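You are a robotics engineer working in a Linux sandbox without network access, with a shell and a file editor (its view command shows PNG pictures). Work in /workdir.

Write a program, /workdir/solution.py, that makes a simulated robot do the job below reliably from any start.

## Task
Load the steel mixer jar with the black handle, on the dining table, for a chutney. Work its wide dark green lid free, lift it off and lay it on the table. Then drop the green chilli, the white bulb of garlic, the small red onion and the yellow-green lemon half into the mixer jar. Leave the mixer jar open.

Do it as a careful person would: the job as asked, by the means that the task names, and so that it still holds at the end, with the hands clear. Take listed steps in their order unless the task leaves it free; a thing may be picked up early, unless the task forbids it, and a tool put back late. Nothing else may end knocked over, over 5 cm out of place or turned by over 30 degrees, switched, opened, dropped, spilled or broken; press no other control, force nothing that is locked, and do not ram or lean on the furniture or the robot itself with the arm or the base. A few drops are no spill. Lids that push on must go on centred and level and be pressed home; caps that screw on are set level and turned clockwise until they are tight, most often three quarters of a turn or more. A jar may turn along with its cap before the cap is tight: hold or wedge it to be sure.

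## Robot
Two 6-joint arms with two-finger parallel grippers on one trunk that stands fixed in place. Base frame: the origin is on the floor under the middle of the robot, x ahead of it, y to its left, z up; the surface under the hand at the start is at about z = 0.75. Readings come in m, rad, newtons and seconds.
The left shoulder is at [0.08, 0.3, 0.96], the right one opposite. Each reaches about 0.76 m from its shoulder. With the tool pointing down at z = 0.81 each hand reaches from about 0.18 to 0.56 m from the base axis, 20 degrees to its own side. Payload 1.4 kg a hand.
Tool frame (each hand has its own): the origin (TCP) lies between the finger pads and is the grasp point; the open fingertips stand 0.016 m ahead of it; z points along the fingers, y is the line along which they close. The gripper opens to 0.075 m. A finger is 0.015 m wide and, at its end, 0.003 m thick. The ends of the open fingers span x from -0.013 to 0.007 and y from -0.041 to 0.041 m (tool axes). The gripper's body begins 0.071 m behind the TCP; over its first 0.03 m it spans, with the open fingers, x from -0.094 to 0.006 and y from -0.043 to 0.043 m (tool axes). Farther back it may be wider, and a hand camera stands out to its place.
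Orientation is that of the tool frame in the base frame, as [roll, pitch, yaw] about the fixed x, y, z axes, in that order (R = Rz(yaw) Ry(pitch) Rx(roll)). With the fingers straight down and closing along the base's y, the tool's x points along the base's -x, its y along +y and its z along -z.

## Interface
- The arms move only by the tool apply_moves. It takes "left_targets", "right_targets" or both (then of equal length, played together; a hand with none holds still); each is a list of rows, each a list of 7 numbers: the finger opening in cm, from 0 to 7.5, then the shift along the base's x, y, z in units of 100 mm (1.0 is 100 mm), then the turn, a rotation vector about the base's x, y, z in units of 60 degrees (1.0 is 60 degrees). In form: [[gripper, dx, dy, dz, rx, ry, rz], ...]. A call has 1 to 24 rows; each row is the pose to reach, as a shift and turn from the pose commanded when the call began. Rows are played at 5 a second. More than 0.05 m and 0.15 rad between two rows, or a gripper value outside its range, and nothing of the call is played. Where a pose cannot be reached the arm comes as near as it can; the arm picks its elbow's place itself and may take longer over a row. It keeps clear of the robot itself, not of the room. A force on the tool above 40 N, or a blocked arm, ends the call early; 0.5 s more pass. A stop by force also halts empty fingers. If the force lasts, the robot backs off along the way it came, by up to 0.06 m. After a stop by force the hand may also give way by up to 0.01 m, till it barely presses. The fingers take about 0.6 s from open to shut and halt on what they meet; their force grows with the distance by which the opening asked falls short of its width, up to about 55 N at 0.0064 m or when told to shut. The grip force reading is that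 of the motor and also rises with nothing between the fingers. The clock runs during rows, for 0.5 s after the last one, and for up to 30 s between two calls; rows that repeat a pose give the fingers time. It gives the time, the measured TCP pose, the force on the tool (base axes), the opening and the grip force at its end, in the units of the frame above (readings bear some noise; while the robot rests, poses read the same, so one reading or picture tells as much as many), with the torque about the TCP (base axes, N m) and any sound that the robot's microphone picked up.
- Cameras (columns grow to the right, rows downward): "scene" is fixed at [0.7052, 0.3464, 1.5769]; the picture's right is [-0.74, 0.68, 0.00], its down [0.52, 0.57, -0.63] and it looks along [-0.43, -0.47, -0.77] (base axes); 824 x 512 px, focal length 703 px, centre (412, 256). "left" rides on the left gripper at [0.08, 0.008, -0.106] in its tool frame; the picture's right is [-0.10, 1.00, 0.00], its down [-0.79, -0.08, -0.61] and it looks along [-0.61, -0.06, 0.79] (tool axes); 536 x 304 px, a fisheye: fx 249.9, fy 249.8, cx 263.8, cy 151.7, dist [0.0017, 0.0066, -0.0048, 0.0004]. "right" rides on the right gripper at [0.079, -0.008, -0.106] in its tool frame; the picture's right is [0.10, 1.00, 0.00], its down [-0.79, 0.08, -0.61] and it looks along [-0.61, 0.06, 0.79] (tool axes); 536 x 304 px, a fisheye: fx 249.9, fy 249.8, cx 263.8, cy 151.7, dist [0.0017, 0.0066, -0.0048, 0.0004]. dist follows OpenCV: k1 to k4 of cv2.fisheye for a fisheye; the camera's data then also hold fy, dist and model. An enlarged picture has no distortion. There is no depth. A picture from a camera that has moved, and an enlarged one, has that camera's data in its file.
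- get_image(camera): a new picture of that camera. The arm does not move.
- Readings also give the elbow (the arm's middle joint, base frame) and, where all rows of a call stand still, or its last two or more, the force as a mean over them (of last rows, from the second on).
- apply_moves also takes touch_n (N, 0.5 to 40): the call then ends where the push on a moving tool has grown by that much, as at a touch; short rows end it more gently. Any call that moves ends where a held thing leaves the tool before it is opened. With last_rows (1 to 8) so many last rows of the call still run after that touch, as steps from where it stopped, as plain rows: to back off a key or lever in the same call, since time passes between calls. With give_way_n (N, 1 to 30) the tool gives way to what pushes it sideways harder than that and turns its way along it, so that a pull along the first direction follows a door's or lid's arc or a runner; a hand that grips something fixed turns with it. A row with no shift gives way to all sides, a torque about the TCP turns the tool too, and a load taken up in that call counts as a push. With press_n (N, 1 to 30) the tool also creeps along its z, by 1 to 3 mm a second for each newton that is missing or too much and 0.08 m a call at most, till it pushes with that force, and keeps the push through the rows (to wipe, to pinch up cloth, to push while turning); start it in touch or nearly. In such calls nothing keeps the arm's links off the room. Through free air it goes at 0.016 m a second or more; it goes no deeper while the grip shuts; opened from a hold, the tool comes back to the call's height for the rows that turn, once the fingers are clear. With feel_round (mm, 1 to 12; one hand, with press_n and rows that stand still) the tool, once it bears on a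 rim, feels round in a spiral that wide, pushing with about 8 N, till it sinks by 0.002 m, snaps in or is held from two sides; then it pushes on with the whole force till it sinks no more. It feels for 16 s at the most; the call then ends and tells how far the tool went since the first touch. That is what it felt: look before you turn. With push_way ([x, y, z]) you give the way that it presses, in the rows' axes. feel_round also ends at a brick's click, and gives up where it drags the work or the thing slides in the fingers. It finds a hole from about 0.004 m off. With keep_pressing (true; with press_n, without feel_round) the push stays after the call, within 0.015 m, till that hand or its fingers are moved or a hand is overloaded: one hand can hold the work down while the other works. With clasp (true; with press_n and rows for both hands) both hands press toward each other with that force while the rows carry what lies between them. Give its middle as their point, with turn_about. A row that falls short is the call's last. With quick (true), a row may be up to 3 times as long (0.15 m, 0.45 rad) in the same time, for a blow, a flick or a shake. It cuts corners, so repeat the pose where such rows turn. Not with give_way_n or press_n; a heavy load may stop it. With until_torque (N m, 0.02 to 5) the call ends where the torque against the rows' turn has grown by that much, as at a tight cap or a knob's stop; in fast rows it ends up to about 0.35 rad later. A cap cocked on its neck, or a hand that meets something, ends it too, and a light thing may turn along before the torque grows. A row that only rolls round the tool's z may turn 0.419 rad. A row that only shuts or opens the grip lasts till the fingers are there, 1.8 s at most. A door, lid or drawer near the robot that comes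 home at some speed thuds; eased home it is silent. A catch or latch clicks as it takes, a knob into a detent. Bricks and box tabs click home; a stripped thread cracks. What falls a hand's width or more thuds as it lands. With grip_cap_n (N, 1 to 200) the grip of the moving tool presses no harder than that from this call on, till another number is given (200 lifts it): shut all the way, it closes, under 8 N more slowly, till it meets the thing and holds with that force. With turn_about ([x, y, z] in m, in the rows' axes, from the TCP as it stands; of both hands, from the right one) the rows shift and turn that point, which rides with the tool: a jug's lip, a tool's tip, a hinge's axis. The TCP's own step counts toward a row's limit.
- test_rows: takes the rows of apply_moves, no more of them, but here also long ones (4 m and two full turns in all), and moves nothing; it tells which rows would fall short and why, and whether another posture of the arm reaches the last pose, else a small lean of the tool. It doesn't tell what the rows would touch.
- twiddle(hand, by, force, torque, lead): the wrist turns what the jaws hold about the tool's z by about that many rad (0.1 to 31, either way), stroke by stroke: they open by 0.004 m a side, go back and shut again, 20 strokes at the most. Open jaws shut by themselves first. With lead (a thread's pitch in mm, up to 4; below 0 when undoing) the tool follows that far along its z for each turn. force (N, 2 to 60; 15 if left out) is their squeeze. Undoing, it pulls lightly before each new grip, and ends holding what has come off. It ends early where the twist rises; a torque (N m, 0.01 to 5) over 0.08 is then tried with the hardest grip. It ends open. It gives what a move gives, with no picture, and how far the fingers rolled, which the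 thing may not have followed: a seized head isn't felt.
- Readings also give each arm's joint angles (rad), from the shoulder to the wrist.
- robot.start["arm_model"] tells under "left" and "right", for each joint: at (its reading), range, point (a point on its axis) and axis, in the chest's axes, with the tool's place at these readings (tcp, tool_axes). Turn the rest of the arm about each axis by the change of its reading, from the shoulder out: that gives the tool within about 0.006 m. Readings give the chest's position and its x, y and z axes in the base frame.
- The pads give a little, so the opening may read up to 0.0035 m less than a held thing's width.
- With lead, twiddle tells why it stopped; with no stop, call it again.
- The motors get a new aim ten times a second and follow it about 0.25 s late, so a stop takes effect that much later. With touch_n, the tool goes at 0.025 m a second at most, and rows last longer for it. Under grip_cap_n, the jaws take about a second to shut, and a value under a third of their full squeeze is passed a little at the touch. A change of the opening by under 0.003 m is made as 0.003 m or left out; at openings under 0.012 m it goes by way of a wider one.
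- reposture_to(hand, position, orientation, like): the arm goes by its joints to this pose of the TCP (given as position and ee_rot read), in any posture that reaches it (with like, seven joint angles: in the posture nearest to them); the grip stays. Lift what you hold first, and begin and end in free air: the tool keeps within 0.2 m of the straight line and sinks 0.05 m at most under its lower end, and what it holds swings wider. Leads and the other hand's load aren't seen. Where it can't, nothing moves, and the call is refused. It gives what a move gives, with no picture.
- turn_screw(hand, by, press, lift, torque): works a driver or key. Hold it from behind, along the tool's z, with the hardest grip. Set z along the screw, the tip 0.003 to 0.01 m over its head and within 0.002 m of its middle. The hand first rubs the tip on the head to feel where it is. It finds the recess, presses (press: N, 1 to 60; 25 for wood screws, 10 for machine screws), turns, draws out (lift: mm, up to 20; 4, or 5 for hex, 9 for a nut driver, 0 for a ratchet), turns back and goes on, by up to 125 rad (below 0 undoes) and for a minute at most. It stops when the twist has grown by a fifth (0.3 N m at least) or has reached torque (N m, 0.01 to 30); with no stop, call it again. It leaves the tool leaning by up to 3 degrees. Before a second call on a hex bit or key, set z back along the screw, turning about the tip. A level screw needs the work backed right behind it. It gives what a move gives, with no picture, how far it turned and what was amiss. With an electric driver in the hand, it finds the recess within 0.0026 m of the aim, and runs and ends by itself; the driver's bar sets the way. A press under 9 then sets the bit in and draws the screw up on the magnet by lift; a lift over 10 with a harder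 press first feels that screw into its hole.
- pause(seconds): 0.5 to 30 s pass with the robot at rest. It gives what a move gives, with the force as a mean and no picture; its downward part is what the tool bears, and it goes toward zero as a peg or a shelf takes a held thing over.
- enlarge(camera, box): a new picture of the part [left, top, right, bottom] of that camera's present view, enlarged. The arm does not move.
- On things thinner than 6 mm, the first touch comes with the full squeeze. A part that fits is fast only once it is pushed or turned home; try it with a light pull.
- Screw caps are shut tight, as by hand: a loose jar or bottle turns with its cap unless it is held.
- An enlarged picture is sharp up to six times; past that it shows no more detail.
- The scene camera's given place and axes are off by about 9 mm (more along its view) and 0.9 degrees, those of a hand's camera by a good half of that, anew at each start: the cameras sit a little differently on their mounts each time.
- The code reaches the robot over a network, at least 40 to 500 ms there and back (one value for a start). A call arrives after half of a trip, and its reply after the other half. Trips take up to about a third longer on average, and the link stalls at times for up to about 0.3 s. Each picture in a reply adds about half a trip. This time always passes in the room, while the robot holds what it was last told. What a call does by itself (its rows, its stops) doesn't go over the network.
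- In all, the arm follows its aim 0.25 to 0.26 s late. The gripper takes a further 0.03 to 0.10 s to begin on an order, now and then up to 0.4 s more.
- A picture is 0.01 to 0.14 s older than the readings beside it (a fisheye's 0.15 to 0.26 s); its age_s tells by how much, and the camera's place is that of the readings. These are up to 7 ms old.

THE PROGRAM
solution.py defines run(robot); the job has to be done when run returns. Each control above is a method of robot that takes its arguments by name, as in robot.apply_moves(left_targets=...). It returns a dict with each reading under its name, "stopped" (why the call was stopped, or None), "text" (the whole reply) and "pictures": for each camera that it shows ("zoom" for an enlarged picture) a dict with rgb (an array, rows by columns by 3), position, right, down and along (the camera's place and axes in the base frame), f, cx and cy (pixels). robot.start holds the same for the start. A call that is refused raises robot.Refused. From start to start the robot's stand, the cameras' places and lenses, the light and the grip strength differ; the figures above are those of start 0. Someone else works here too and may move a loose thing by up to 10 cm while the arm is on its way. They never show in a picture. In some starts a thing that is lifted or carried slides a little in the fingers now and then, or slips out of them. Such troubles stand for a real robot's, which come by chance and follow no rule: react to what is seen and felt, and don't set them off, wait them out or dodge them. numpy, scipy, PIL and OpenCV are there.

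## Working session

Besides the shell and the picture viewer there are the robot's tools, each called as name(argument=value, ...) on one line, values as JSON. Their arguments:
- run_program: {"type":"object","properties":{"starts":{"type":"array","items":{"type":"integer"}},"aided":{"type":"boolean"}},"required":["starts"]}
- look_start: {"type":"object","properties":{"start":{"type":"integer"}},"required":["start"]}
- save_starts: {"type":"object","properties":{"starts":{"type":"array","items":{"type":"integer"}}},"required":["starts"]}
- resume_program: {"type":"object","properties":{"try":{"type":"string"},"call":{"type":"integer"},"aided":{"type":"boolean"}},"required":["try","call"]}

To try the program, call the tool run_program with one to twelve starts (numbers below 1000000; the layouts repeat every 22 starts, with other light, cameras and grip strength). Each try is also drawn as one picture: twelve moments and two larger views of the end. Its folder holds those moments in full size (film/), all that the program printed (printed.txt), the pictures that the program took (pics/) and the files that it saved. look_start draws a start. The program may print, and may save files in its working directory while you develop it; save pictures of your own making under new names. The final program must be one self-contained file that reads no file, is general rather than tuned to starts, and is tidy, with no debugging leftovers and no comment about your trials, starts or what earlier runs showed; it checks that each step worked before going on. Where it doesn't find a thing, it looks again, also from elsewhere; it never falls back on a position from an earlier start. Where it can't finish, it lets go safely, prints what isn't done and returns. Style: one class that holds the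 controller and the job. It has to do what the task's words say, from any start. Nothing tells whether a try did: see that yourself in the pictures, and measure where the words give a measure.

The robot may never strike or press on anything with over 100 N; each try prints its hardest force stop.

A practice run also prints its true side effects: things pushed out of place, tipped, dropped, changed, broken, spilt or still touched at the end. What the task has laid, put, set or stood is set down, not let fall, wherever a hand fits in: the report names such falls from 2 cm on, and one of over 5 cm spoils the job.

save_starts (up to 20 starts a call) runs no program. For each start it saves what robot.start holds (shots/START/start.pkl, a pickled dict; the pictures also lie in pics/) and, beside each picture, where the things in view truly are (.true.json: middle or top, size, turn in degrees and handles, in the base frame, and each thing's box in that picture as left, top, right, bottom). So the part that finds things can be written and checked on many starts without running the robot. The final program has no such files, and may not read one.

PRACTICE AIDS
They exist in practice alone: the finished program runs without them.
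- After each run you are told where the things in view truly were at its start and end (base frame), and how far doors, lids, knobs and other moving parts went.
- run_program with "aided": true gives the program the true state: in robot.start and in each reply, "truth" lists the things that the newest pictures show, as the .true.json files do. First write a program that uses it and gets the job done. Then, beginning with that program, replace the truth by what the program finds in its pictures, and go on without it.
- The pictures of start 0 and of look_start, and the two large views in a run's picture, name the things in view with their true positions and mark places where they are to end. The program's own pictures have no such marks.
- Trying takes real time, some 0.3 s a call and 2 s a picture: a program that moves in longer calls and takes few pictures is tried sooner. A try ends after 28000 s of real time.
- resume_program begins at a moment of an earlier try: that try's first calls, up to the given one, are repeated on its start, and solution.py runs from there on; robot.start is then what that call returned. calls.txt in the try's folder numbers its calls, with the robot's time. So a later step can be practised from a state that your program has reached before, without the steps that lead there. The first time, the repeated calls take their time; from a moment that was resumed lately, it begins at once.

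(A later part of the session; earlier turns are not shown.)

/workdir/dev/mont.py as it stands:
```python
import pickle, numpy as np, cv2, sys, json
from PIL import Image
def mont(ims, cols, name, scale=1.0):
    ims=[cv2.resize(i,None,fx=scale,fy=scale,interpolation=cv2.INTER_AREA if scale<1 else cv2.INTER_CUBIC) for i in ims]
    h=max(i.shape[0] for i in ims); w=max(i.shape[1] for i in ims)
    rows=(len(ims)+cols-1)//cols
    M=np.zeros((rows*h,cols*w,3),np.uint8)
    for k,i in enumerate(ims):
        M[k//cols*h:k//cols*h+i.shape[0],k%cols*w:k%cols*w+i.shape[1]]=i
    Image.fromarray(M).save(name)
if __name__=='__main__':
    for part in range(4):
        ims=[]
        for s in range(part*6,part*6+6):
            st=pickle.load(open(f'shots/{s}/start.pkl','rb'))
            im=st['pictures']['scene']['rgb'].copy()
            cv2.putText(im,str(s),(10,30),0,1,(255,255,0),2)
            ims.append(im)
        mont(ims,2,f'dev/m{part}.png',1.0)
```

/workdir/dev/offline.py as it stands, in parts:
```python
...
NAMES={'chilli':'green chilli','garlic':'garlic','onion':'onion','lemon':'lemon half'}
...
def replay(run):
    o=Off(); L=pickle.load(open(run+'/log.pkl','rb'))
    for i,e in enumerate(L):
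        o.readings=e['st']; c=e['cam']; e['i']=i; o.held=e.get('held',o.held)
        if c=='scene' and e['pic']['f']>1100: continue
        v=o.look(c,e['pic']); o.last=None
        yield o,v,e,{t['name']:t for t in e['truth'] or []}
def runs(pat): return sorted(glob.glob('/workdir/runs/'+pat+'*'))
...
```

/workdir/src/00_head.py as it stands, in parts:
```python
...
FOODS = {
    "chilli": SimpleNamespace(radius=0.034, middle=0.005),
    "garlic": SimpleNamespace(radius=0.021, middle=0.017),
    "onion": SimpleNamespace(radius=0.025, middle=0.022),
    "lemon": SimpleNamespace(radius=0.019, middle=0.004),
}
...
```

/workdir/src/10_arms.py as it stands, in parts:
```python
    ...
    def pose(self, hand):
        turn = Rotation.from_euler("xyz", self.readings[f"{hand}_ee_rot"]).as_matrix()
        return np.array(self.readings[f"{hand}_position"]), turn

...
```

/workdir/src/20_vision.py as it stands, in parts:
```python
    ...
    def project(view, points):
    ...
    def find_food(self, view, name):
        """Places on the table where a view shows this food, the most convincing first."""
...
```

```bash
cd /workdir; cat src/20_vision.py
```

```text
    # ------------------------------------------------------------------ cameras

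    def look(self, camera, picture=None):
        """A view from a camera; a hand camera is calibrated at the first chance."""
        picture = picture or self.robot.get_image(camera=camera)["pictures"][camera]
        if camera in HANDS and camera not in self.mount and not self.held[camera]:
            self.calibrate(self.view(camera, picture))
        return self.view(camera, picture)

    def view(self, camera, picture):
        """A picture with its corrected camera pose, colour maps and the mask of its usable pixels."""
        rgb = picture["rgb"]
        view = SimpleNamespace(
            camera=camera, rgb=rgb, origin=np.array(picture["position"], float),
            axes=np.array([picture["right"], picture["down"], picture["along"]], float),
            focal=np.array([picture["f"], picture.get("fy", picture["f"])]),
            centre=np.array([picture["cx"], picture["cy"]]), dist=picture.get("dist"))
        rows, columns = np.indices(rgb.shape[:2])
        view.rays = self.rays(view, np.dstack([columns, rows]))
        view.usable = np.ones(rgb.shape[:2], bool)
        view.table = self.table.get(camera, TABLE)
        if camera in HANDS:
            view.origin += self.pose(camera)[1] @ self.mount.get(camera, np.zeros(3))
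            view.usable = ~self.hand_mask(view) & (view.rays @ view.axes[2] > np.cos(1.08))
        log = np.log(cv2.GaussianBlur(rgb, (0, 0), 0.7).astype(np.float32) + 8)
        colour = np.dstack([log[..., 0] - log[..., 1], log[..., 2] - log[..., 1], log.mean(axis=2)])
        if camera not in self.wood:
            spots = self.on_level(view, view.rays, TABLE)
            near = (abs(spots[..., 0] - 0.37) < 0.1) & (abs(spots[..., 1]) < 0.3) & view.usable
            near &= colour[..., 0] > np.median(colour[near][:, 0])
            self.wood[camera] = np.median(colour[near], axis=0)
        view.red, view.blue, view.light = np.moveaxis(colour - self.wood[camera], 2, 0)
        view.black = np.clip(-1.3 * view.light - 0.65 * view.red, 0, 2).astype(np.float32)
        return view

    @staticmethod
    def rays(view, pixels):
        flat = (np.asarray(pixels, float) - view.centre) / view.focal
        size = np.linalg.norm(flat, axis=-1, keepdims=True) + 1e-9
        angle = np.arctan(size)
        if view.dist is not None:
            for _ in range(3):
                angle = size / np.polyval([*view.dist[::-1], 1], np.minimum(angle, 1.4) ** 2)
        return np.concatenate([flat / size * np.sin(angle), np.cos(angle)], axis=-1) @ view.axes

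    @staticmethod
    def project(view, points):
        local = (np.asarray(points) - view.origin) @ view.axes.T
        size = np.linalg.norm(local[..., :2], axis=-1, keepdims=True) + 1e-9
        angle = np.minimum(np.arctan2(size, local[..., 2:]), 1.5)
        if view.dist is None:
            off_axis = np.tan(angle)
        else:
            off_axis = angle * np.polyval([*view.dist[::-1], 1], angle ** 2)
        return view.centre + view.focal * local[..., :2] / size * off_axis

    @staticmethod
    def on_level(view, rays, height):
        """Where rays meet a level below the camera; rays that do not sink land far away."""
        return view.origin + rays * (height - view.origin[2]) / np.minimum(rays[..., 2:], -0.01)

    def sample(self, view, image, points):
        """An image's values at points of the room, and which of those points the view shows."""
        pixels = self.project(view, points).astype(np.float32)
        pixels = pixels.reshape(-1, pixels.shape[-2], 2)
        values = cv2.remap(image, pixels, None, cv2.INTER_LINEAR)
        shown = cv2.remap(view.usable.astype(np.uint8), pixels, None, cv2.INTER_NEAREST) > 0
        return values.reshape(points.shape[:-1]), shown.reshape(points.shape[:-1])

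    def finger_outline(self, hand, side):
        """A finger's outline as its hand's camera sees it, in the base frame."""
        position, turn = self.pose(hand)
        outline = FINGER * [1, side, 1] + [0, side * self.width(hand) / 2, 0]
        return position + outline[::side] @ turn.T

    def hand_mask(self, view):
        position, turn = self.pose(view.camera)
        body = [(0.007, y, -0.064) for y in np.linspace(-0.06, 0.06, 7)] + [(0.03, y, -0.12) for y in (0.05, -0.05)]
        outlines = [position + np.array(body) @ turn.T] + [self.finger_outline(view.camera, s) for s in (-1, 1)]
        mask = np.zeros(view.rgb.shape[:2], np.uint8)
        for outline in outlines:
            cv2.fillPoly(mask, [self.project(view, outline).round().astype(np.int32)], 1)
        if self.held[view.camera] in FOODS:
            food, half = FOODS[self.held[view.camera]], self.width(view.camera) / 2 + 0.005
            sphere = Rotation.create_group("I").apply([0.2, 0.4, 0.9])
            load = sphere * [1.25 * food.radius, half, half] + [0, 0, TIP - food.middle]
            pixels = self.project(view, position + load @ turn.T).round().astype(np.int32)
            cv2.fillConvexPoly(mask, cv2.convexHull(pixels), 1)
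        return cv2.dilate(mask, np.ones((7, 7), np.uint8)) > 0

    # ------------------------------------------------------------------ fitting outlines

    def contrast(self, view, edges, gap):
        """For each tried pose, how clearly the picture shows its edges, and what share of them is in view.

        An edge is (image, points, tangents, radius, weight): the image is high on one side of a
        line that runs beside the points at that radius.
        """
        total = shown_total = weight_total = 0.0
        for image, points, tangents, radius, weight in edges:
            normal = np.cross(points - view.origin, tangents)
            normal /= np.linalg.norm(normal, axis=-1, keepdims=True) + 1e-9
            inner, inner_shown = self.sample(view, image, points + (radius - gap) * normal)
            outer, outer_shown = self.sample(view, image, points + (radius + gap) * normal)
            shown = inner_shown & outer_shown
            total += weight * (np.clip(inner - outer, -0.3, 1.0) * shown).mean(axis=-1)
            shown_total += weight * shown.mean(axis=-1)
            weight_total += weight
        return total / (0.7 * shown_total + 0.3 * weight_total), shown_total / weight_total

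    def fit(self, view, model, starts, spread, gap=0.007):
        """The pose near one of the starts at which a model's edges suit the picture best, and its contrast."""
        starts, spread = np.array(starts, float), np.array(spread, float)
        starts = starts[np.argsort(-self.contrast(view, model(starts), gap)[0])]
        best, best_score = starts[0], -1.0
        for _ in range(6):
            start = starts[0]
            mean, shape = start, np.diag(spread ** 2)
            for width in np.geomspace(gap, 0.0012, 14):
                tries = self.random.multivariate_normal(mean, shape, 160)
                score = self.contrast(view, model(tries), width)[0]
                score -= 0.004 * (((tries - start) / spread) ** 2).sum(axis=1)
                elite = tries[np.argsort(-score)[:24]]
                shape = 0.35 * shape + 0.65 * (elite - mean).T @ (elite - mean) / len(elite)
                mean = elite.mean(axis=0)
            score = self.contrast(view, model(mean[None]), 0.002)[0][0]
            if score > best_score:
                best, best_score = mean, score
            starts = starts[np.argsort(np.linalg.norm((starts - start) / spread, axis=1) < 2, kind="stable")]
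        return best, best_score

    @staticmethod
    def arc(view, middle, radius, height, near, count=14):
        """The half of a level circle that faces the camera, or the other half: offsets and tangents."""
        toward = view.origin[:2] - middle[:, :2].mean(axis=0)
        half = np.arccos(min(radius / np.linalg.norm(toward), 0.7))
        angles = np.linspace(-half, half, count) if near else np.linspace(half, 2 * np.pi - half, count)
        angles = angles + np.arctan2(toward[1], toward[0])
        outward = np.column_stack([np.cos(angles), np.sin(angles), np.zeros(count)])
        return radius * outward + height * UP, np.cross(UP, outward)

    @staticmethod
    def placed(poses, offsets):
        """Offsets carried to poses whose first five numbers are a place and a small lean."""
        lean = np.column_stack([poses[:, 3:5], np.zeros(len(poses))])
        return poses[:, None, :3] + offsets + np.cross(lean[:, None], offsets)

    def calibrate(self, view):
        """Correct a hand camera's place by the outline of its open fingers."""
        dark = -np.log(cv2.GaussianBlur(view.rgb[..., 0], (0, 0), 0.8).astype(np.float32) + 8) * 1.5
        bare = SimpleNamespace(**{**vars(view), "usable": np.ones_like(view.usable)})
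        lines = [self.finger_outline(view.camera, side)[::side][1:-2][::side] for side in (-1, 1)]
        shares = np.array([0.15, 0.5, 0.85])[:, None, None]
        points = np.vstack([(line[:-1] + shares * np.diff(line, axis=0)).reshape(-1, 3) for line in lines])
        tangents = np.vstack([np.tile(-np.diff(line, axis=0), (3, 1)) for line in lines])
        shift, score = self.fit(bare, lambda tries: [(dark, points - tries[:, None], tangents, 0.0, 1.0)],
                                self.random.normal(0, 0.006, (600, 3)), [0.003] * 3, gap=0.003)
        if score > 0.7:
            self.mount[view.camera] = self.pose(view.camera)[1].T @ shift

    def lid_patch(self, view):
        """The pixels within the outline of the largest patch of the lid's colour."""
        spots = self.on_level(view, view.rays, TABLE + RIM_HIGH / 2)
        region = view.usable & (abs(spots[..., 0] - 0.5) < 0.45) & (abs(spots[..., 1]) < 0.6)
        teal = ((self.likeness(view, "lid") > 0.5) & region).astype(np.uint8)
        outlines = cv2.findContours(teal, cv2.RETR_EXTERNAL, cv2.CHAIN_APPROX_SIMPLE)[0]
        outline = max(outlines, key=cv2.contourArea, default=None)
        patch = np.zeros_like(teal)
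        if outline is not None and cv2.contourArea(outline) > 250:
            cv2.drawContours(patch, [outline], 0, 1, -1)
        return patch

    def find_lid(self, view, height):
        """The middle of the lid's upper edge, which is expected at about this height; None if not seen."""
        patch = self.lid_patch(view) > 0
        if not patch.any():
            return None
        teal = np.clip(self.likeness(view, "lid"), 0, 1).astype(np.float32)
        guess = self.on_level(view, view.rays[patch].mean(axis=0), height)
        shade = -1.5 * view.light
        stem = np.outer(np.linspace(KNOB_LOW + 0.002, KNOB_HIGH - 0.006, 5), UP)

        def model(poses):
            near, near_way = self.arc(view, poses, LID_RADIUS, -LID_SKIRT, True)
            far, far_way = self.arc(view, poses, LID_RADIUS, 0.0, False, 22)
            base, base_way = self.arc(view, poses, KNOB_RADIUS, KNOB_LOW, True, 6)
            return [(teal, self.placed(poses, near), near_way, 0.0, 1.0),
                    (teal, self.placed(poses, far), far_way, 0.0, 1.5),
                    (shade, self.placed(poses, base), base_way, 0.0, 0.2),
                    (shade, self.placed(poses, stem), UP, KNOB_RADIUS, 0.2),
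                    (shade, self.placed(poses, stem), -UP, KNOB_RADIUS, 0.2)]

        hand = view.camera in HANDS
        starts = [*guess, 0, 0] + self.random.normal(0, 1, (800, 5)) * [0.025, 0.025, 0.008 * hand, 0, 0]
        spread = [0.006, 0.006, 0.005, 0.05, 0.05] if hand else [0.006, 0.006, 0.001, 0.01, 0.01]
        pose, score = self.fit(view, model, starts, spread)
        return SimpleNamespace(place=pose[:3], score=score) if score > 0.42 else None

    def foot_edges(self, view, poses):
        post = np.outer(np.linspace(FOOT_LOW + 0.004, FOOT_HIGH - 0.004, 4), UP)
        upper, upper_way = self.arc(view, poses, FOOT_RADIUS, FOOT_HIGH, True)
        lower, lower_way = self.arc(view, poses, FOOT_RADIUS, FOOT_LOW, True)
        return [(view.black, self.placed(poses, upper), -upper_way, 0.0, 1.0),
                (view.black, self.placed(poses, lower), lower_way, 0.0, 0.5),
                (view.black, self.placed(poses, post), UP, FOOT_RADIUS, 0.4),
                (view.black, self.placed(poses, post), -UP, FOOT_RADIUS, 0.4)]

    def handle_edges(self, view, poses):
        tube = np.array([(HANDLE_OUT, z) for z in np.linspace(HANDLE_LOW + 0.004, HANDLE_HIGH - 0.025, 10)]
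                        + [(HANDLE_OUT - 0.006, HANDLE_HIGH - 0.007), (HANDLE_OUT - 0.02, HANDLE_HIGH)])
        points = self.placed(poses, tube[:, :1] * self.toward(poses[:, 5])[:, None] + tube[:, 1:] * UP)
        way, end = np.gradient(points, axis=1), points[:, :1] - 0.004 * UP
        return [(view.black, points, way, HANDLE_RADIUS, 0.8), (view.black, points, -way, HANDLE_RADIUS, 0.8),
                (view.black, end, np.cross(end - view.origin, UP), 0.002, 0.2)]

    def find_jar(self, view, guess, heading=None):
        """The jar's footprint near a guess, the heading of its handle and where that is gripped; None if not seen."""
        starts = [*guess[:2], TABLE, 0, 0, heading or 0] + self.random.normal(0, 1, (4000, 6)) * [
            0.012, 0.012, 0.008, 0, 0, 3.0 if heading is None else 0.15]
        pose, score = self.fit(view, lambda poses: self.foot_edges(view, poses) + self.handle_edges(view, poses),
                               starts, [0.007, 0.007, 0.006, 0.04, 0.04, 0.1])
        sides = [self.contrast(view, [edge], 0.002)[0][0] for edge in self.handle_edges(view, pose[None])[:2]]
        if score < 0.45 or min(sides) < 0.3:
            return None
        grip = self.placed(pose[None], HANDLE_OUT * self.toward(pose[5]) + HANDLE_GRIP * UP)[0, 0]
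        return SimpleNamespace(foot=pose[:3], heading=self.wrapped(pose[5]), grip=grip)

    def find_mouth(self, view, guess):
        """The middle of the open jar's rim, sought ever farther round a guess; None if not seen."""
        steel = (np.clip(self.likeness(view, "steel"), 0, 1) + 0.4 * view.light).astype(np.float32)

        def model(poses):
            arcs = [self.arc(view, poses, RIM_RADIUS, 0.0, near, 24) for near in (True, False)]
            return [(steel, self.placed(poses, offsets), tangents, 0.0, 1.0) for offsets, tangents in arcs]

        for doubt, needed in ((0.006, 0.7), (0.015, 0.65), (0.05, 0.55)):
            starts = [*guess, 0, 0] + self.random.normal(0, 1, (4000, 5)) * [doubt, doubt, 0.008, 0, 0]
            pose, score = self.fit(view, model, starts, [0.006, 0.006, 0.005, 0.04, 0.04])
            if score > needed:
                return pose[:3]
        return None

    def map_table(self, views):
        """Let views vote on which cells are bare wood; note the tabletop's outline and the space round each cell."""
        votes = np.zeros(GRID.shape[:2])
        for view in views:
            wood = (abs(view.red + view.blue) < 0.075) & (view.red + 0.21 * view.light > -0.09) & (view.light > -0.7)
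            values, shown = self.sample(view, wood.astype(np.float32), GRID)
            for height in np.linspace(0, LID_HIGH + KNOB_HIGH, 8):
                passing = self.on_level(view, GRID - view.origin, TABLE + height)
                shown &= self.span(passing, self.jar.foot) > FOOT_RADIUS + 0.2 * height
            votes += shown * (values - 0.45)
        bare = cv2.medianBlur((votes > 0).astype(np.uint8), 3)
        self.spare = CELL * cv2.distanceTransform(np.pad(bare, 1), cv2.DIST_L2, 5)[1:-1, 1:-1]
        labels = cv2.connectedComponents((self.spare > 0.025).astype(np.uint8))[1]
        broad = labels == np.bincount(labels[labels > 0], minlength=1).argmax()
        self.tabletop = cv2.convexHull(GRID[broad][:, :2].astype(np.float32))

    def on_tabletop(self, place):
        return self.tabletop is None or cv2.pointPolygonTest(self.tabletop, place[:2].tolist(), True) > -0.01

    # ------------------------------------------------------------------ finding the food

    @staticmethod
    def likeness(view, name):
        """How much each pixel has a thing's colour, from about 0 on the wood to about 1 on the thing."""
        red, blue = view.red, view.blue
        if name == "chilli":
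            return np.minimum(-red / 0.6, -(red + blue) / 0.7) * (blue < 0.05) * (red - 0.6 * blue < -0.02)
        if name == "garlic":
            pale = np.minimum(-red / 0.3, 1.2) - 5 * np.clip(red + blue, -0.09, 0.2)
            return pale * (red > -0.5) * (blue > -0.1) * (red + blue > -0.3)
        if name == "onion":
            return np.minimum((red + blue) / 0.3, (blue + 0.05) / 0.12)
        if name == "lemon":
            return np.minimum(-(red + blue) / 1.0, -red / 0.2) * (red > -0.56)
        if name == "steel":
            return np.minimum(1.5 * blue - 2.3 * red, 1) - 2 * np.maximum(abs(1.5 * red + 2.3 * blue) - 0.25, 0)
        return np.minimum(-red - 0.38, blue - 0.25 * red + 0.05) / 0.3

    def find_food(self, view, name):
        """Places on the table where a view shows this food, the most convincing first."""
        food = FOODS[name]
        level = view.table + food.middle
        spots = self.on_level(view, view.rays, level)
        region = view.usable & (abs(spots[..., 0] - 0.43) < 0.3) & (abs(spots[..., 1]) < 0.55)
        teal = cv2.erode((self.likeness(view, "lid") > 0.7).astype(np.uint8), np.ones((3, 3), np.uint8))
        region &= cv2.dilate(teal | self.lid_patch(view), np.ones((9, 9), np.uint8)) == 0
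        if self.jar and view.origin[2] > TABLE + RIM_HIGH:
            region &= self.span(self.on_level(view, view.rays, TABLE + RIM_HIGH), self.jar.foot) > RIM_RADIUS + 0.015
        likeness = self.likeness(view, name).astype(np.float32)
        pixel_angle = np.linalg.norm(np.cross(np.gradient(view.rays, axis=0), np.gradient(view.rays, axis=1)), axis=2)
        ring = np.ones((5, 5), np.uint8)
        found = []
        for threshold in np.arange(0.25, 1.3, 0.1):
            mask = ((likeness > threshold) & region).astype(np.uint8)
            if name != "chilli":
                mask = cv2.morphologyEx(mask, cv2.MORPH_OPEN, np.ones((3, 3), np.uint8))
            for outline in cv2.findContours(mask, cv2.RETR_EXTERNAL, cv2.CHAIN_APPROX_SIMPLE)[0]:
                if not 15 < cv2.contourArea(outline) < 12000:
                    continue
                left, top, wide, high = cv2.boundingRect(outline)
                box = np.s_[max(top - 4, 0):top + high + 4, max(left - 4, 0):left + wide + 4]
                blob = np.zeros(mask.shape, np.uint8)
                blob = cv2.drawContours(blob, [outline], 0, 1, -1)[box]
                around = cv2.dilate(blob, ring) > blob
                edge = blob > cv2.erode(blob, ring)
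                step = np.median(likeness[box][edge]) - np.percentile(likeness[box][around], 60)
                whole = region[box][around].mean() * (min(left, top) > 0)
                rays, weights = view.rays[box][blob > 0], pixel_angle[box][blob > 0]
                sighting = self.measure(view, name, rays, weights)
                sighting.score *= np.clip(step / 0.35, 0, 2) * whole ** 3
                sighting.score *= 1 if self.on_tabletop(sighting.place) else 0.25
                if sighting.score > 0.2:
                    found.append(sighting)
        best = []
        for sighting in sorted(found, key=lambda s: -s.score):
            if all(np.linalg.norm(sighting.place - other.place) > 0.03 for other in best):
                best.append(sighting)
        return best

    def measure(self, view, name, rays, weights):
        """Place and heading of a blob, scored by how well its size and shape suit this food."""
        food = FOODS[name]
        sight = np.average(rays, axis=0, weights=weights)
        sight /= np.linalg.norm(sight)
        place = self.on_level(view, sight, view.table + food.middle)
        distance = np.linalg.norm(place - view.origin)
        radius = distance * np.sqrt(weights.sum() / np.pi)
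        if name == "chilli":
            spots = self.on_level(view, rays, view.table + food.middle)[:, :2]
            along = np.linalg.eigh(np.cov(spots.T))[1][:, 1]
            low, high = np.percentile((spots - place[:2]) @ along, [1, 99])
            misfits = [np.log((high - low) / 0.06) / 0.3, np.log(radius / 0.013) / 0.3]
            heading = np.arctan2(along[1], along[0])
        else:
            spread = distance * 2 * np.sqrt(np.linalg.eigvalsh(np.cov(rays.T, aweights=weights))[2])
            misfits = [np.log(radius / food.radius) / 0.2, np.log(spread / radius) / 0.25]
            heading = None
        score = np.exp(-0.5 * np.sum(np.square(misfits)))
        return SimpleNamespace(place=place, heading=heading, score=score, distance=distance, radius=radius)
```

```bash
cd /workdir; ls runs | tail -30; cat dev/tl.py; cat dev/build.py; cat dev/devlog.py; cat dev/offline.py; cat dev/ed.py; cat dev/t_view.py
```

```text
003_start29
004_start29
005_start29
006_start0
006_start1
006_start2
007_start1
008_start0
008_start2
008_start3
008_start4
008_start5
008_start6
009_start0
009_start10
009_start3
009_start7
009_start8
009_start9
010_start3
011_start3
012_start3
013_start3
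014_start3
015_start11
015_start12
015_start13
015_start15
015_start18
015_start3
import sys,pickle,glob,numpy as np
for d in sorted(glob.glob('/workdir/runs/'+sys.argv[1]+'*')):
    L=pickle.load(open(d+'/log.pkl','rb')); last={}
    print(d)
    for i,e in enumerate(L):
        for t in e['truth'] or []:
            if len(sys.argv)>2 and not any(x in t['name'] for x in sys.argv[2].split(',')): continue
            c=np.array(t['centre']); y=t.get('yaw',0)
            if t['name']=='mixer jar': c=c-0.027*np.array([np.cos(np.radians(y)),np.sin(np.radians(y)),0])
            if t['name'] in last and (np.linalg.norm(c-last[t['name']][0])>0.002 or abs(y-last[t['name']][1])>2):
                print(' ',i,'call',e['n'],e['tag'],t['name'],(c*1000).round(),y,'by',((c-last[t['name']][0])*1000).round())
                last[t['name']]=(c,y)
            last.setdefault(t['name'],(c,y))
import glob,sys
s=''.join(open(f).read() for f in sorted(glob.glob('/workdir/src/*.py')))
if 'dev' in sys.argv: s+="\n\nimport sys; sys.path.insert(0,'/workdir/dev'); import devlog; run=devlog.wrap(ChutneyLoader)\n"
compile(s,'solution.py','exec')
open('/workdir/solution.py','w').write(s)
print(len(s.splitlines()),'lines')
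import pickle, sys, numpy as np, traceback, time
class Proxy:
    def __init__(s,robot):
        s._r=robot; s.start=robot.start; s.Refused=robot.Refused; s.log=[]; s.st={k:v for k,v in robot.start.items() if k not in('pictures','text')}
        s.f=open('moves.txt','w'); s.n=0; s.job=None; s.moves=[]
        for c,p in robot.start.get('pictures',{}).items(): s.log.append(dict(tag='start',cam=c,pic=p,st=dict(s.st),truth=robot.start.get('truth'),held={'left':None,'right':None},n=0))
    def who(s):
        names=[f.name for f in traceback.extract_stack() if f.filename.endswith('solution.py')]
        return '.'.join(n for n in names if n not in('run','play','follow','<lambda>','look','attempt','_run'))
    def __getattr__(s,name):
        fn=getattr(s._r,name)
        def call(**k):
            r=fn(**k); s.n+=1
            if name in('get_image','enlarge'):
                p=list(r['pictures'].values())[0]
                s.log.append(dict(tag=s.who(),cam=k['camera'],pic=p,st=dict(s.st),truth=r.get('truth'),held=dict(s.job.held),n=s.n))
                s.f.write(f"{s.n} PIC {len(s.log)-1} {k['camera']} {s.who()}\n")
            else:
                s.st.update({a:b for a,b in r.items() if a not in('pictures','text')})
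                s.moves.append((s.n,s.who(),k,{a:b for a,b in r.items() if a not in('pictures',)}))
                for h in('left','right'):
                    rows=k.get(h+'_targets')
                    if rows:
                        o={a:b for a,b in k.items() if 'targets' not in a}
                        s.f.write(f"{s.n} t{r['clock']:.0f} {s.who()} {h[0]} n{len(rows)} g{rows[-1][0]:.1f} d{(np.array(rows[-1][1:4])*100).round(1).tolist()} {o or ''} -> {(np.array(r[h+'_position'])*1000).round(1).tolist()} F{r[h+'_ft_force']} w{r[h+'_gripper_width']*1000:.1f} {r.get('heard') or ''} {r['stopped'] or ''}\n")
            s.f.flush()
            return r
        return call
def wrap(cls):
    def run(robot):
        p=Proxy(robot); job=cls(p); p.job=job
        try: job.run()
        finally:
            pickle.dump(p.log,open('log.pkl','wb')); pickle.dump(p.moves,open('moves.pkl','wb'))
    return run
import sys,glob,pickle,numpy as np; sys.path.insert(0,'/workdir/dev')
from mont import mont
import cv2
np.set_printoptions(precision=1,suppress=True,linewidth=200)
src=''.join(open(f).read() for f in sorted(glob.glob('/workdir/src/*.py')))
exec(compile(src,'all','exec'))
NAMES={'chilli':'green chilli','garlic':'garlic','onion':'onion','lemon':'lemon half'}
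class Off(ChutneyLoader):
    def __init__(s,start={}): super().__init__(SimpleNamespace(start=start))
def replay(run):
    o=Off(); L=pickle.load(open(run+'/log.pkl','rb'))
    for i,e in enumerate(L):
        o.readings=e['st']; c=e['cam']; e['i']=i; o.held=e.get('held',o.held)
        if c=='scene' and e['pic']['f']>1100: continue
        v=o.look(c,e['pic']); o.last=None
        yield o,v,e,{t['name']:t for t in e['truth'] or []}
def runs(pat): return sorted(glob.glob('/workdir/runs/'+pat+'*'))
def draw(o,v,edges,im):
    for image,points,tangents,radius,weight in edges:
        n=np.cross(points-v.origin,tangents); n/=np.linalg.norm(n,axis=-1,keepdims=True)
        for q,c in((points+radius*n,(0,255,255)),(points+(radius+0.004)*n,(255,0,255))):
            for u in o.project(v,q)[0]: cv2.circle(im,(int(round(u[0]*4)),int(round(u[1]*4))),4 if c[0]==0 else 2,c,-1,cv2.LINE_AA,2)
_fit=ChutneyLoader.fit
def fit(self,view,model,*a,**k):
    r=_fit(self,view,model,*a,**k); self.last=(r,model(r[0][None])); return r
Off.fit=fit
def overlay(o,v,tag=''):
    im=v.rgb.copy()
    if getattr(o,'last',None): draw(o,v,o.last[1],im); tag+=f' {o.last[0][1]:.2f}'
    cv2.putText(im,tag,(5,18),0,0.6,(255,255,0),2); return im
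H='/workdir/src/00_head.py'; A='/workdir/src/10_arms.py'; V='/workdir/src/20_vision.py'; J='/workdir/src/30_job.py'
def sub(p,a,b,n=1):
    s=open(p).read(); assert a in s,(p,a); open(p,'w').write(s.replace(a,b) if n==0 else s.replace(a,b,n))
def between(p,a,b,new):
    s=open(p).read(); i=s.index(a); j=s.index(b,i) if b else len(s); open(p,'w').write(s[:i]+new+s[j:])
from offline import *
# t_view run what idx,idx ...
ims=[]; args=sys.argv[1:]
for pat,what,idx in zip(args[::3],args[1::3],args[2::3]):
  idx=[int(i) for i in idx.split(',')]
  for o,v,e,T in replay(runs(pat)[0]):
    if 'mixer jar' in T:
        t=T['mixer jar']; yaw=np.radians(t['yaw']); J=np.array(t['centre'])-0.027*o.toward(yaw); J[2]=0.75
        o.jar=SimpleNamespace(foot=J,heading=yaw)
    if e['i'] not in idx: continue
    info=''
    if what=='mouth': m=o.find_mouth(v,J+[0,0,0.168]); info=(o.last[0][0][:3]-J-[0,0,0.168])*1000,np.degrees(o.last[0][0][3:])
    if what=='jar': m=o.find_jar(v,J+[0.01,0.01,0]); info=(o.last[0][0][:3]-J)*1000,np.degrees(o.last[0][0][3:]),m is not None
    if what=='lid': m=o.find_lid(v,T['mixer jar lid']['centre'][2]-0.005); info=(o.last[0][0][:3]-T['mixer jar lid']['centre'])*1000,np.degrees(o.last[0][0][3:])
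    im=overlay(o,v,str(e['i']))
    if what in FOODS:
        f=o.find_food(v,what); info=[((s.place*1000).round(),round(s.score,2),round(s.radius*1000,1)) for s in f],T.get(NAMES[what],{}).get('centre')
        for s in f: cv2.circle(im,tuple(o.project(v,s.place).round().astype(int)),4,(0,255,255),1)
    print(pat,e['i'],e['cam'],e['tag'][-30:],info)
    if what!='raw': im[~v.usable]=im[~v.usable]//2+np.array([0,0,60],np.uint8)
    if im.shape[1]>536: im=cv2.resize(im,(489,304),interpolation=cv2.INTER_AREA)
    ims.append(im)
    if e['i']==max(idx): break
mont(ims,3,'/workdir/dev/m1.png')
```

```bash
cd /workdir; for s in 3 11 12 13 15 18; do echo == $s; python dev/tl.py 015_start$s | awk 'NR>1' | python -c "
import sys,re
last={}
for l in sys.stdin:
    m=re.match(r'\s*(\d+) call (\d+) (\S*) (.*?) (\[.*?\])',l)
    if m: last[m.group(4)]=(m.group(1),m.group(5))
print(last)"; grep -v '^\(pull\|.* miss\)' runs/015_start$s/printed.txt; done
```

```text
== 3
{'orange': ('15', '[910. 155. 789.]'), 'mixer jar': ('18', '[524.  63. 834.]'), 'mixer jar lid': ('17', '[652. -55. 771.]'), 'jar lid': ('24', '[ 840. -110.  811.]'), 'plastic jar': ('25', '[ 840. -110.  783.]'), 'green chilli': ('33', '[533.  83. 787.]'), 'garlic': ('47', '[520.  42. 802.]'), 'onion': ('47', '[530.  84. 815.]'), 'lemon half': ('47', '[554.  59. 797.]')}
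Setback: the target is not where it was.
Done: the lid lies on the table and all four ingredients are in the open jar.
== 11
{'orange': ('55', '[910. 215. 789.]'), 'mixer jar': ('18', '[521.  14. 834.]'), 'mixer jar lid': ('17', '[ 630. -126.  771.]'), 'jar lid': ('23', '[ 840. -160.  811.]'), 'plastic jar': ('31', '[ 840. -160.  783.]'), 'green chilli': ('49', '[537.  28. 787.]'), 'garlic': ('41', '[517.  -9. 802.]'), 'onion': ('41', '[514.  34. 811.]'), 'lemon half': ('49', '[547.  12. 805.]')}
Setback: the target is not where it was.
Setback: the garlic is not where it was.
Done: the lid lies on the table and all four ingredients are in the open jar.
== 12
{'orange': ('18', '[910. 155. 789.]'), 'mixer jar': ('18', '[515.  55. 834.]'), 'mixer jar lid': ('17', '[630. -61. 771.]'), 'plastic jar': ('26', '[ 840. -110.  783.]'), 'jar lid': ('24', '[ 840. -110.  811.]'), 'green chilli': ('34', '[519.  48. 787.]'), 'garlic': ('41', '[520.  79. 801.]'), 'onion': ('41', '[511.  36. 813.]'), 'lemon half': ('61', '[547.  64. 814.]')}
Setback: the target is not where it was.
Setback: the target is not where it was.
Setback: the target is not where it was.
Setback: the right hand was stopped: stopped in row 7 (right hand): the held thing left the tool; the commanded pose is now the measured one.
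Setback: the target is not where it was.
Setback: the right hand was stopped: stopped in row 5 (right hand): the held thing left the tool; the commanded pose is now the measured one.
Setback: the target is not where it was.
Done: the lid lies on the table and all four ingredients are in the open jar.
== 13
{'orange': ('79', '[860. 105. 789.]'), 'mixer jar': ('22', '[463.   7. 834.]'), 'mixer jar lid': ('21', '[617. -85. 771.]'), 'jar lid': ('29', '[ 790. -160.  811.]'), 'plastic jar': ('30', '[ 790. -160.  783.]'), 'green chilli': ('47', '[458. -14. 786.]'), 'garlic': ('47', '[465.  15. 804.]'), 'onion': ('47', '[476.  28. 843.]'), 'lemon half': ('54', '[447. -17. 807.]')}
Setback: the target is not where it was.
Setback: the right hand has no hold of the lid.
Setback: the chilli is not where it was.
Setback: the target is not where it was.
Setback: the garlic is not where it was.
Setback: the target is not where it was.
Setback: the garlic is not where it was.
Setback: the target is not where it was.
Setback: the garlic is not where it was.
Setback: the target is not where it was.
Setback: the garlic is not where it was.
Setback: the garlic is not where it was.
Done: the lid lies on the table and all four ingredients are in the open jar.
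== 15
{'orange': ('14', '[910. 155. 789.]'), 'mixer jar': ('17', '[517.  58. 834.]'), 'mixer jar lid': ('16', '[623. -48. 771.]'), 'plastic jar': ('23', '[ 840. -110.  783.]'), 'jar lid': ('23', '[ 840. -110.  811.]'), 'green chilli': ('38', '[522.  65. 787.]'), 'garlic': ('38', '[494.  51. 802.]'), 'onion': ('38', '[538.  59. 814.]'), 'lemon half': ('45', '[484.  48. 835.]')}
Done: the lid lies on the table and all four ingredients are in the open jar.
== 18
{'orange': ('56', '[910. 215. 789.]'), 'mixer jar': ('16', '[525.  14. 834.]'), 'mixer jar lid': ('15', '[640. -98. 771.]'), 'jar lid': ('49', '[ 950. -100.  861.]'), 'plastic jar': ('26', '[ 840. -160.  783.]'), 'green chilli': ('43', '[518.   9. 787.]'), 'garlic': ('43', '[548.   5. 804.]'), 'onion': ('43', '[511.  27. 808.]'), 'lemon half': ('50', '[554.  30. 826.]')}
Setback: the chilli is not where it was.
Setback: the garlic is not where it was.
Done: the lid lies on the table and all four ingredients are in the open jar.
```

```bash
cd /workdir; grep PIC runs/015_start13/moves.txt | cut -c1-110; grep PIC runs/015_start18/moves.txt | cut -c1-110 | head -30
```

```text
3 PIC 3 scene survey.lookouts
5 PIC 4 right survey.lookouts
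7 PIC 5 right survey.lookouts
9 PIC 6 scene survey.search_handle.<genexpr>.lookouts
11 PIC 7 left survey.search_handle.face_jar
13 PIC 8 left remove_lid.hold_jar.close_in.locate_handle
15 PIC 9 left remove_lid.hold_jar.close_in.locate_handle
18 PIC 10 left remove_lid.hold_jar.close_in.locate_handle
21 PIC 11 left remove_lid.hold_jar.close_in.locate_handle
24 PIC 12 left remove_lid.hold_jar.close_in.locate_handle
27 PIC 13 right remove_lid.take_knob.close_in.locate_knob
30 PIC 14 right remove_lid.take_knob.close_in.locate_knob
32 PIC 15 right remove_lid.take_knob.close_in.locate_knob
47 PIC 16 scene remove_lid.search_lid.lookouts
49 PIC 17 right remove_lid.take_knob.close_in.locate_knob
52 PIC 18 right remove_lid.take_knob.close_in.locate_knob
54 PIC 19 right remove_lid.take_knob.close_in.locate_knob
56 PIC 20 right remove_lid.take_knob.close_in.locate_knob
79 PIC 21 right remove_lid.locate_knob
82 PIC 22 left let_go_of_jar
86 PIC 23 left load.pick.close_in.locate_food
88 PIC 24 scene load.<genexpr>.lookouts
90 PIC 25 left load.pick.close_in.locate_food
93 PIC 26 left load.pick.close_in.locate_food
95 PIC 27 left load.pick.close_in.locate_food
98 PIC 28 left load.pick.locate_food
102 PIC 29 left load.drop.close_in.locate_mouth
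105 PIC 30 left load.drop.close_in.locate_mouth
109 PIC 31 left load.face_jar
112 PIC 32 right load.pick.close_in.locate_food
115 PIC 33 right load.pick.close_in.locate_food
117 PIC 34 right load.pick.close_in.locate_food
120 PIC 35 right load.pick.close_in.locate_food
123 PIC 36 right load.pick.locate_food
127 PIC 37 right load.drop.close_in.locate_mouth
129 PIC 38 right load.drop.close_in.locate_mouth
133 PIC 39 right load.face_jar
135 PIC 40 right load.pick.close_in.locate_food
137 PIC 41 right load.pick.close_in.locate_food
139 PIC 42 right load.pick.close_in.locate_food
142 PIC 43 right load.pick.close_in.locate_food
145 PIC 44 right load.pick.locate_food
149 PIC 45 right load.drop.close_in.locate_mouth
152 PIC 46 right load.drop.close_in.locate_mouth
156 PIC 47 right load.face_jar
158 PIC 48 right load.pick.close_in.locate_food
161 PIC 49 right load.pick.close_in.locate_food
164 PIC 50 right load.pick.close_in.locate_food
168 PIC 51 right load.pick.locate_food
172 PIC 52 right load.drop.close_in.locate_mouth
174 PIC 53 right load.drop.close_in.locate_mouth
178 PIC 54 right load.face_jar
180 PIC 55 scene check_table.lookouts
182 PIC 56 left check_table.lookouts
184 PIC 57 left check_table.lookouts
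187 PIC 58 right check_table.lookouts
189 PIC 59 right check_table.lookouts
192 PIC 60 left load.pick.close_in.locate_food
194 PIC 61 left load.pick.close_in.locate_food
196 PIC 62 left load.pick.close_in.locate_food
199 PIC 63 scene load.<genexpr>.lookouts
201 PIC 64 left load.<genexpr>.lookouts
203 PIC 65 left load.pick.close_in.locate_food
205 PIC 66 left load.pick.close_in.locate_food
207 PIC 67 left load.pick.close_in.locate_food
209 PIC 68 left load.pick.close_in.locate_food
212 PIC 69 scene load.<genexpr>.lookouts
214 PIC 70 left load.<genexpr>.lookouts
216 PIC 71 left load.pick.close_in.locate_food
218 PIC 72 left load.pick.close_in.locate_food
220 PIC 73 scene load.<genexpr>.lookouts
222 PIC 74 left load.<genexpr>.lookouts
224 PIC 75 left load.pick.close_in.locate_food
226 PIC 76 left load.pick.close_in.locate_food
228 PIC 77 scene load.<genexpr>.lookouts
230 PIC 78 left load.<genexpr>.lookouts
232 PIC 79 left load.pick.close_in.locate_food
234 PIC 80 scene load.<genexpr>.lookouts
236 PIC 81 left load.<genexpr>.lookouts
238 PIC 82 left load.<genexpr>.lookouts
241 PIC 83 right load.<genexpr>.lookouts
243 PIC 84 right load.<genexpr>.lookouts
3 PIC 3 scene survey.lookouts
5 PIC 4 right survey.lookouts
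7 PIC 5 right survey.lookouts
9 PIC 6 scene survey.search_handle.<genexpr>.lookouts
11 PIC 7 left survey.search_handle.face_jar
13 PIC 8 left remove_lid.hold_jar.close_in.locate_handle
16 PIC 9 left remove_lid.hold_jar.close_in.locate_handle
19 PIC 10 left remove_lid.hold_jar.close_in.locate_handle
22 PIC 11 left remove_lid.hold_jar.close_in.locate_handle
27 PIC 12 right remove_lid.take_knob.close_in.locate_knob
30 PIC 13 right remove_lid.take_knob.close_in.locate_knob
33 PIC 14 right remove_lid.take_knob.close_in.locate_knob
52 PIC 15 right remove_lid.locate_knob
55 PIC 16 left let_go_of_jar
58 PIC 17 left load.pick.close_in.locate_food
61 PIC 18 left load.pick.close_in.locate_food
63 PIC 19 left load.pick.close_in.locate_food
66 PIC 20 scene load.<genexpr>.lookouts
68 PIC 21 left load.pick.close_in.locate_food
71 PIC 22 left load.pick.close_in.locate_food
73 PIC 23 left load.pick.close_in.locate_food
76 PIC 24 left load.pick.locate_food
82 PIC 25 left load.pick.locate_food
86 PIC 26 left load.drop.close_in.locate_mouth
88 PIC 27 left load.drop.close_in.locate_mouth
92 PIC 28 left load.face_jar
95 PIC 29 right load.pick.close_in.locate_food
98 PIC 30 right load.pick.close_in.locate_food
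100 PIC 31 right load.pick.close_in.locate_food
103 PIC 32 right load.pick.locate_food
```

```bash
cd /workdir/dev; python t_view.py 015_start13 chilli 3,23,24,25 015_start18 chilli 17,18,19,21,22
```

```text
015_start13 3 scene survey.lookouts ([(array([297., 146., 755.]), np.float64(1.98), np.float64(12.4))], [0.31, 0.141, 0.755])
015_start13 23 left load.pick.close_in.locate_food ([], [0.31, 0.141, 0.755])
015_start13 24 scene load.<genexpr>.lookouts ([(array([297., 147., 755.]), np.float64(1.9), np.float64(12.6))], [0.31, 0.141, 0.755])
015_start13 25 left load.pick.close_in.locate_food ([(array([310., 138., 755.]), np.float64(1.92), np.float64(11.9))], [0.31, 0.141, 0.755])
015_start18 17 left load.pick.close_in.locate_food ([(array([365., 137., 755.]), np.float64(1.52), np.float64(12.5)), (array([675., -88., 755.]), np.float64(0.43), np.float64(10.1))], [0.36, 0.141, 0.755])
015_start18 18 left load.pick.close_in.locate_food ([(array([365., 140., 755.]), np.float64(1.33), np.float64(12.4))], [0.36, 0.141, 0.755])
015_start18 19 left load.pick.close_in.locate_food ([(array([177.,  41., 755.]), np.float64(0.45), np.float64(12.0))], [0.391, 0.078, 0.755])
015_start18 21 left load.pick.close_in.locate_food ([(array([399.,  79., 755.]), np.float64(0.94), np.float64(10.5)), (array([199.,  50., 755.]), np.float64(0.8), np.float64(16.8))], [0.391, 0.078, 0.755])
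015_start18 22 left load.pick.close_in.locate_food ([(array([397.,  79., 755.]), np.float64(0.8), np.float64(9.5)), (array([244.,  81., 755.]), np.float64(0.53), np.float64(10.2))], [0.391, 0.078, 0.755])
```

View /workdir/dev/m1.png

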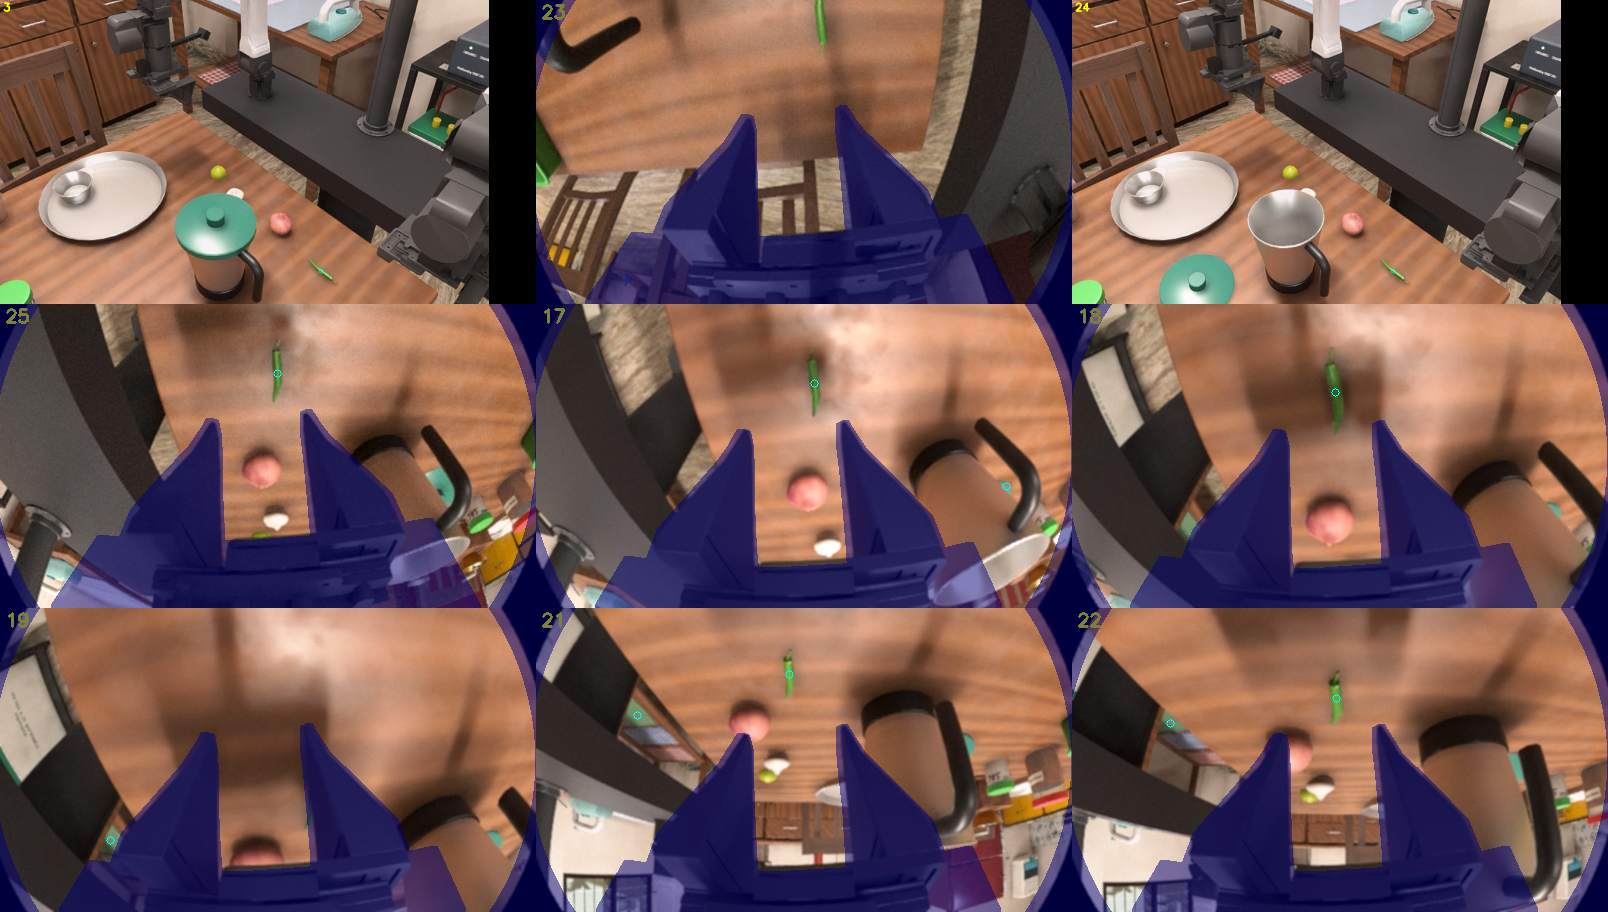

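```bash
cd /workdir; sed -n '/^8[3-9] /p;/^90 /p' runs/015_start13/moves.txt | cut -c1-220; cd dev; cat > t_x.py <<'E'
from offline import *
for r in runs('015_')+runs('009_'):
  out=[]
  prev=''
  for o,v,e,T in replay(r):
    if 'close_in.locate_food' in e['tag'] and 'close_in.locate_food' not in prev:
        p,R=o.pose(e['cam'])
        best=None
        for n in FOODS:
            if NAMES[n] in T:
                q=(np.array(T[NAMES[n]]['centre'])-p)@R
                if best is None or np.hypot(*q[:2])<np.hypot(*best[1][:2]): best=(n,q)
        if best:
            f=o.find_food(v,best[0]); 
            row=o.project(v,f[0].place).round() if f else None
            out.append(f"{best[0][:3]} {(best[1]*1000).round()} {row}")
    prev=e['tag']
  print(r[-12:],' | '.join(out[:5]))
E
python t_x.py
```

```text
83 t116 load.pick.park.travel r n14 g5.9 d[-267.7, -226.1, 137.3]  -> [304.0, -329.6, 954.5] F[3.6, 0.6, 0.6] w59.4  
84 t122 load.pick.close_in.travel l n24 g5.0 d[-146.2, -48.2, 5.8]  -> [331.1, 181.8, 891.2] F[-2.8, 1.2, -1.7] w50.2  
85 t123 load.pick.close_in.travel l n5 g5.0 d[0.0, 0.0, 0.0]  -> [334.8, 181.1, 893.0] F[0.3, -0.8, -0.2] w50.2  
86 PIC 23 left load.pick.close_in.locate_food
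87 t127 load.<genexpr>.lookouts.park.travel l n14 g5.0 d[-34.8, 148.9, 57.0]  -> [296.0, 331.3, 945.2] F[0.5, -0.7, -2.3] w50.2  
88 PIC 24 scene load.<genexpr>.lookouts
89 t132 load.pick.close_in.travel l n15 g5.0 d[0.8, -165.7, -61.7]  -> [296.7, 167.8, 887.1] F[-2.0, 2.7, -1.0] w50.2  
90 PIC 25 left load.pick.close_in.locate_food
/015_start11 chi [ 16.  -3. 137.] [258.  48.] | gar [  5.  10. 131.] [287.  64.] | oni [  9. -16. 137.] [265.  74.] | lem [  2.  12. 126.] [277.  77.] | gar [  41. -327.   95.] [307. 132.]
/015_start12 chi [ 20.  29. 124.] [293.  57.] | gar [-10. -15. 136.] [251.  86.] | oni [ -2.  -5. 133.] [265.  72.] | lem [ -6.  -8. 125.] [263.  79.] | lem [  2.  34. 127.] [303.  73.]
/015_start13 chi [ 41.  23. 138.] None | chi [ -6.  15. 135.] [277.  69.] | gar [  3.  -8. 130.] [266.  53.] | oni [ 22.  -6. 135.] [275.  58.] | lem [  9. -18. 125.] [254.  65.]
/015_start15 chi [  8.  -9. 129.] [263.  59.] | gar [  4.  -5. 126.] [259.  60.] | oni [  2. -15. 138.] [253.  69.] | lem [  0.   1. 129.] [263.  71.]
/015_start18 chi [-11.  10. 131.] [278.  79.] | chi [  0. -14. 133.] [253.  66.] | gar [  6.   1. 132.] [268.  69.] | oni [  6. -27. 138.] [244.  70.] | lem [  0.   2. 125.] [263.  79.]
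s/015_start3 chi [ -5.   3. 123.] [274.  84.] | gar [  1. -11. 129.] [251.  58.] | oni [  5. -21. 133.] [252.  54.] | lem [  4.  -5. 125.] [264.  60.]
s/009_start0 chi [  9.  13. 133.] [259.  50.] | gar [-10.   6. 130.] [265.  73.] | oni [ 15.   2. 133.] [267.  41.] | lem [ -9.  -1. 130.] [261.  68.]
/009_start10 chi [ -4.  -4. 137.] [259.  66.] | gar [ -0.  10. 131.] [275.  69.] | oni [ 19.  -3. 134.] [267.  47.] | lem [ -4.   3. 125.] [269.  72.]
s/009_start3 
s/009_start7 chi [-15. -10. 138.] [254.  79.] | gar [ 15.   4. 130.] [284.  58.] | oni [ -2.  10. 134.] [281.  77.] | lem [  3.   1. 125.] [268.  68.] | oni [  76. -282.   79.] None
s/009_start8 chi [ 10.   2. 125.] [261.  55.] | gar [  1.   4. 130.] [263.  72.] | oni [  5. -10. 134.] [252.  69.] | lem [  4.  -6. 130.] [251.  70.] | oni [   6. -275.   88.] None
s/009_start9 chi [  8.  -3. 123.] [260.  63.] | gar [ -1.   6. 132.] [277.  63.] | oni [  8.  -8. 136.] [262.  67.] | lem [ -5.   5. 125.] [267.  77.]
```

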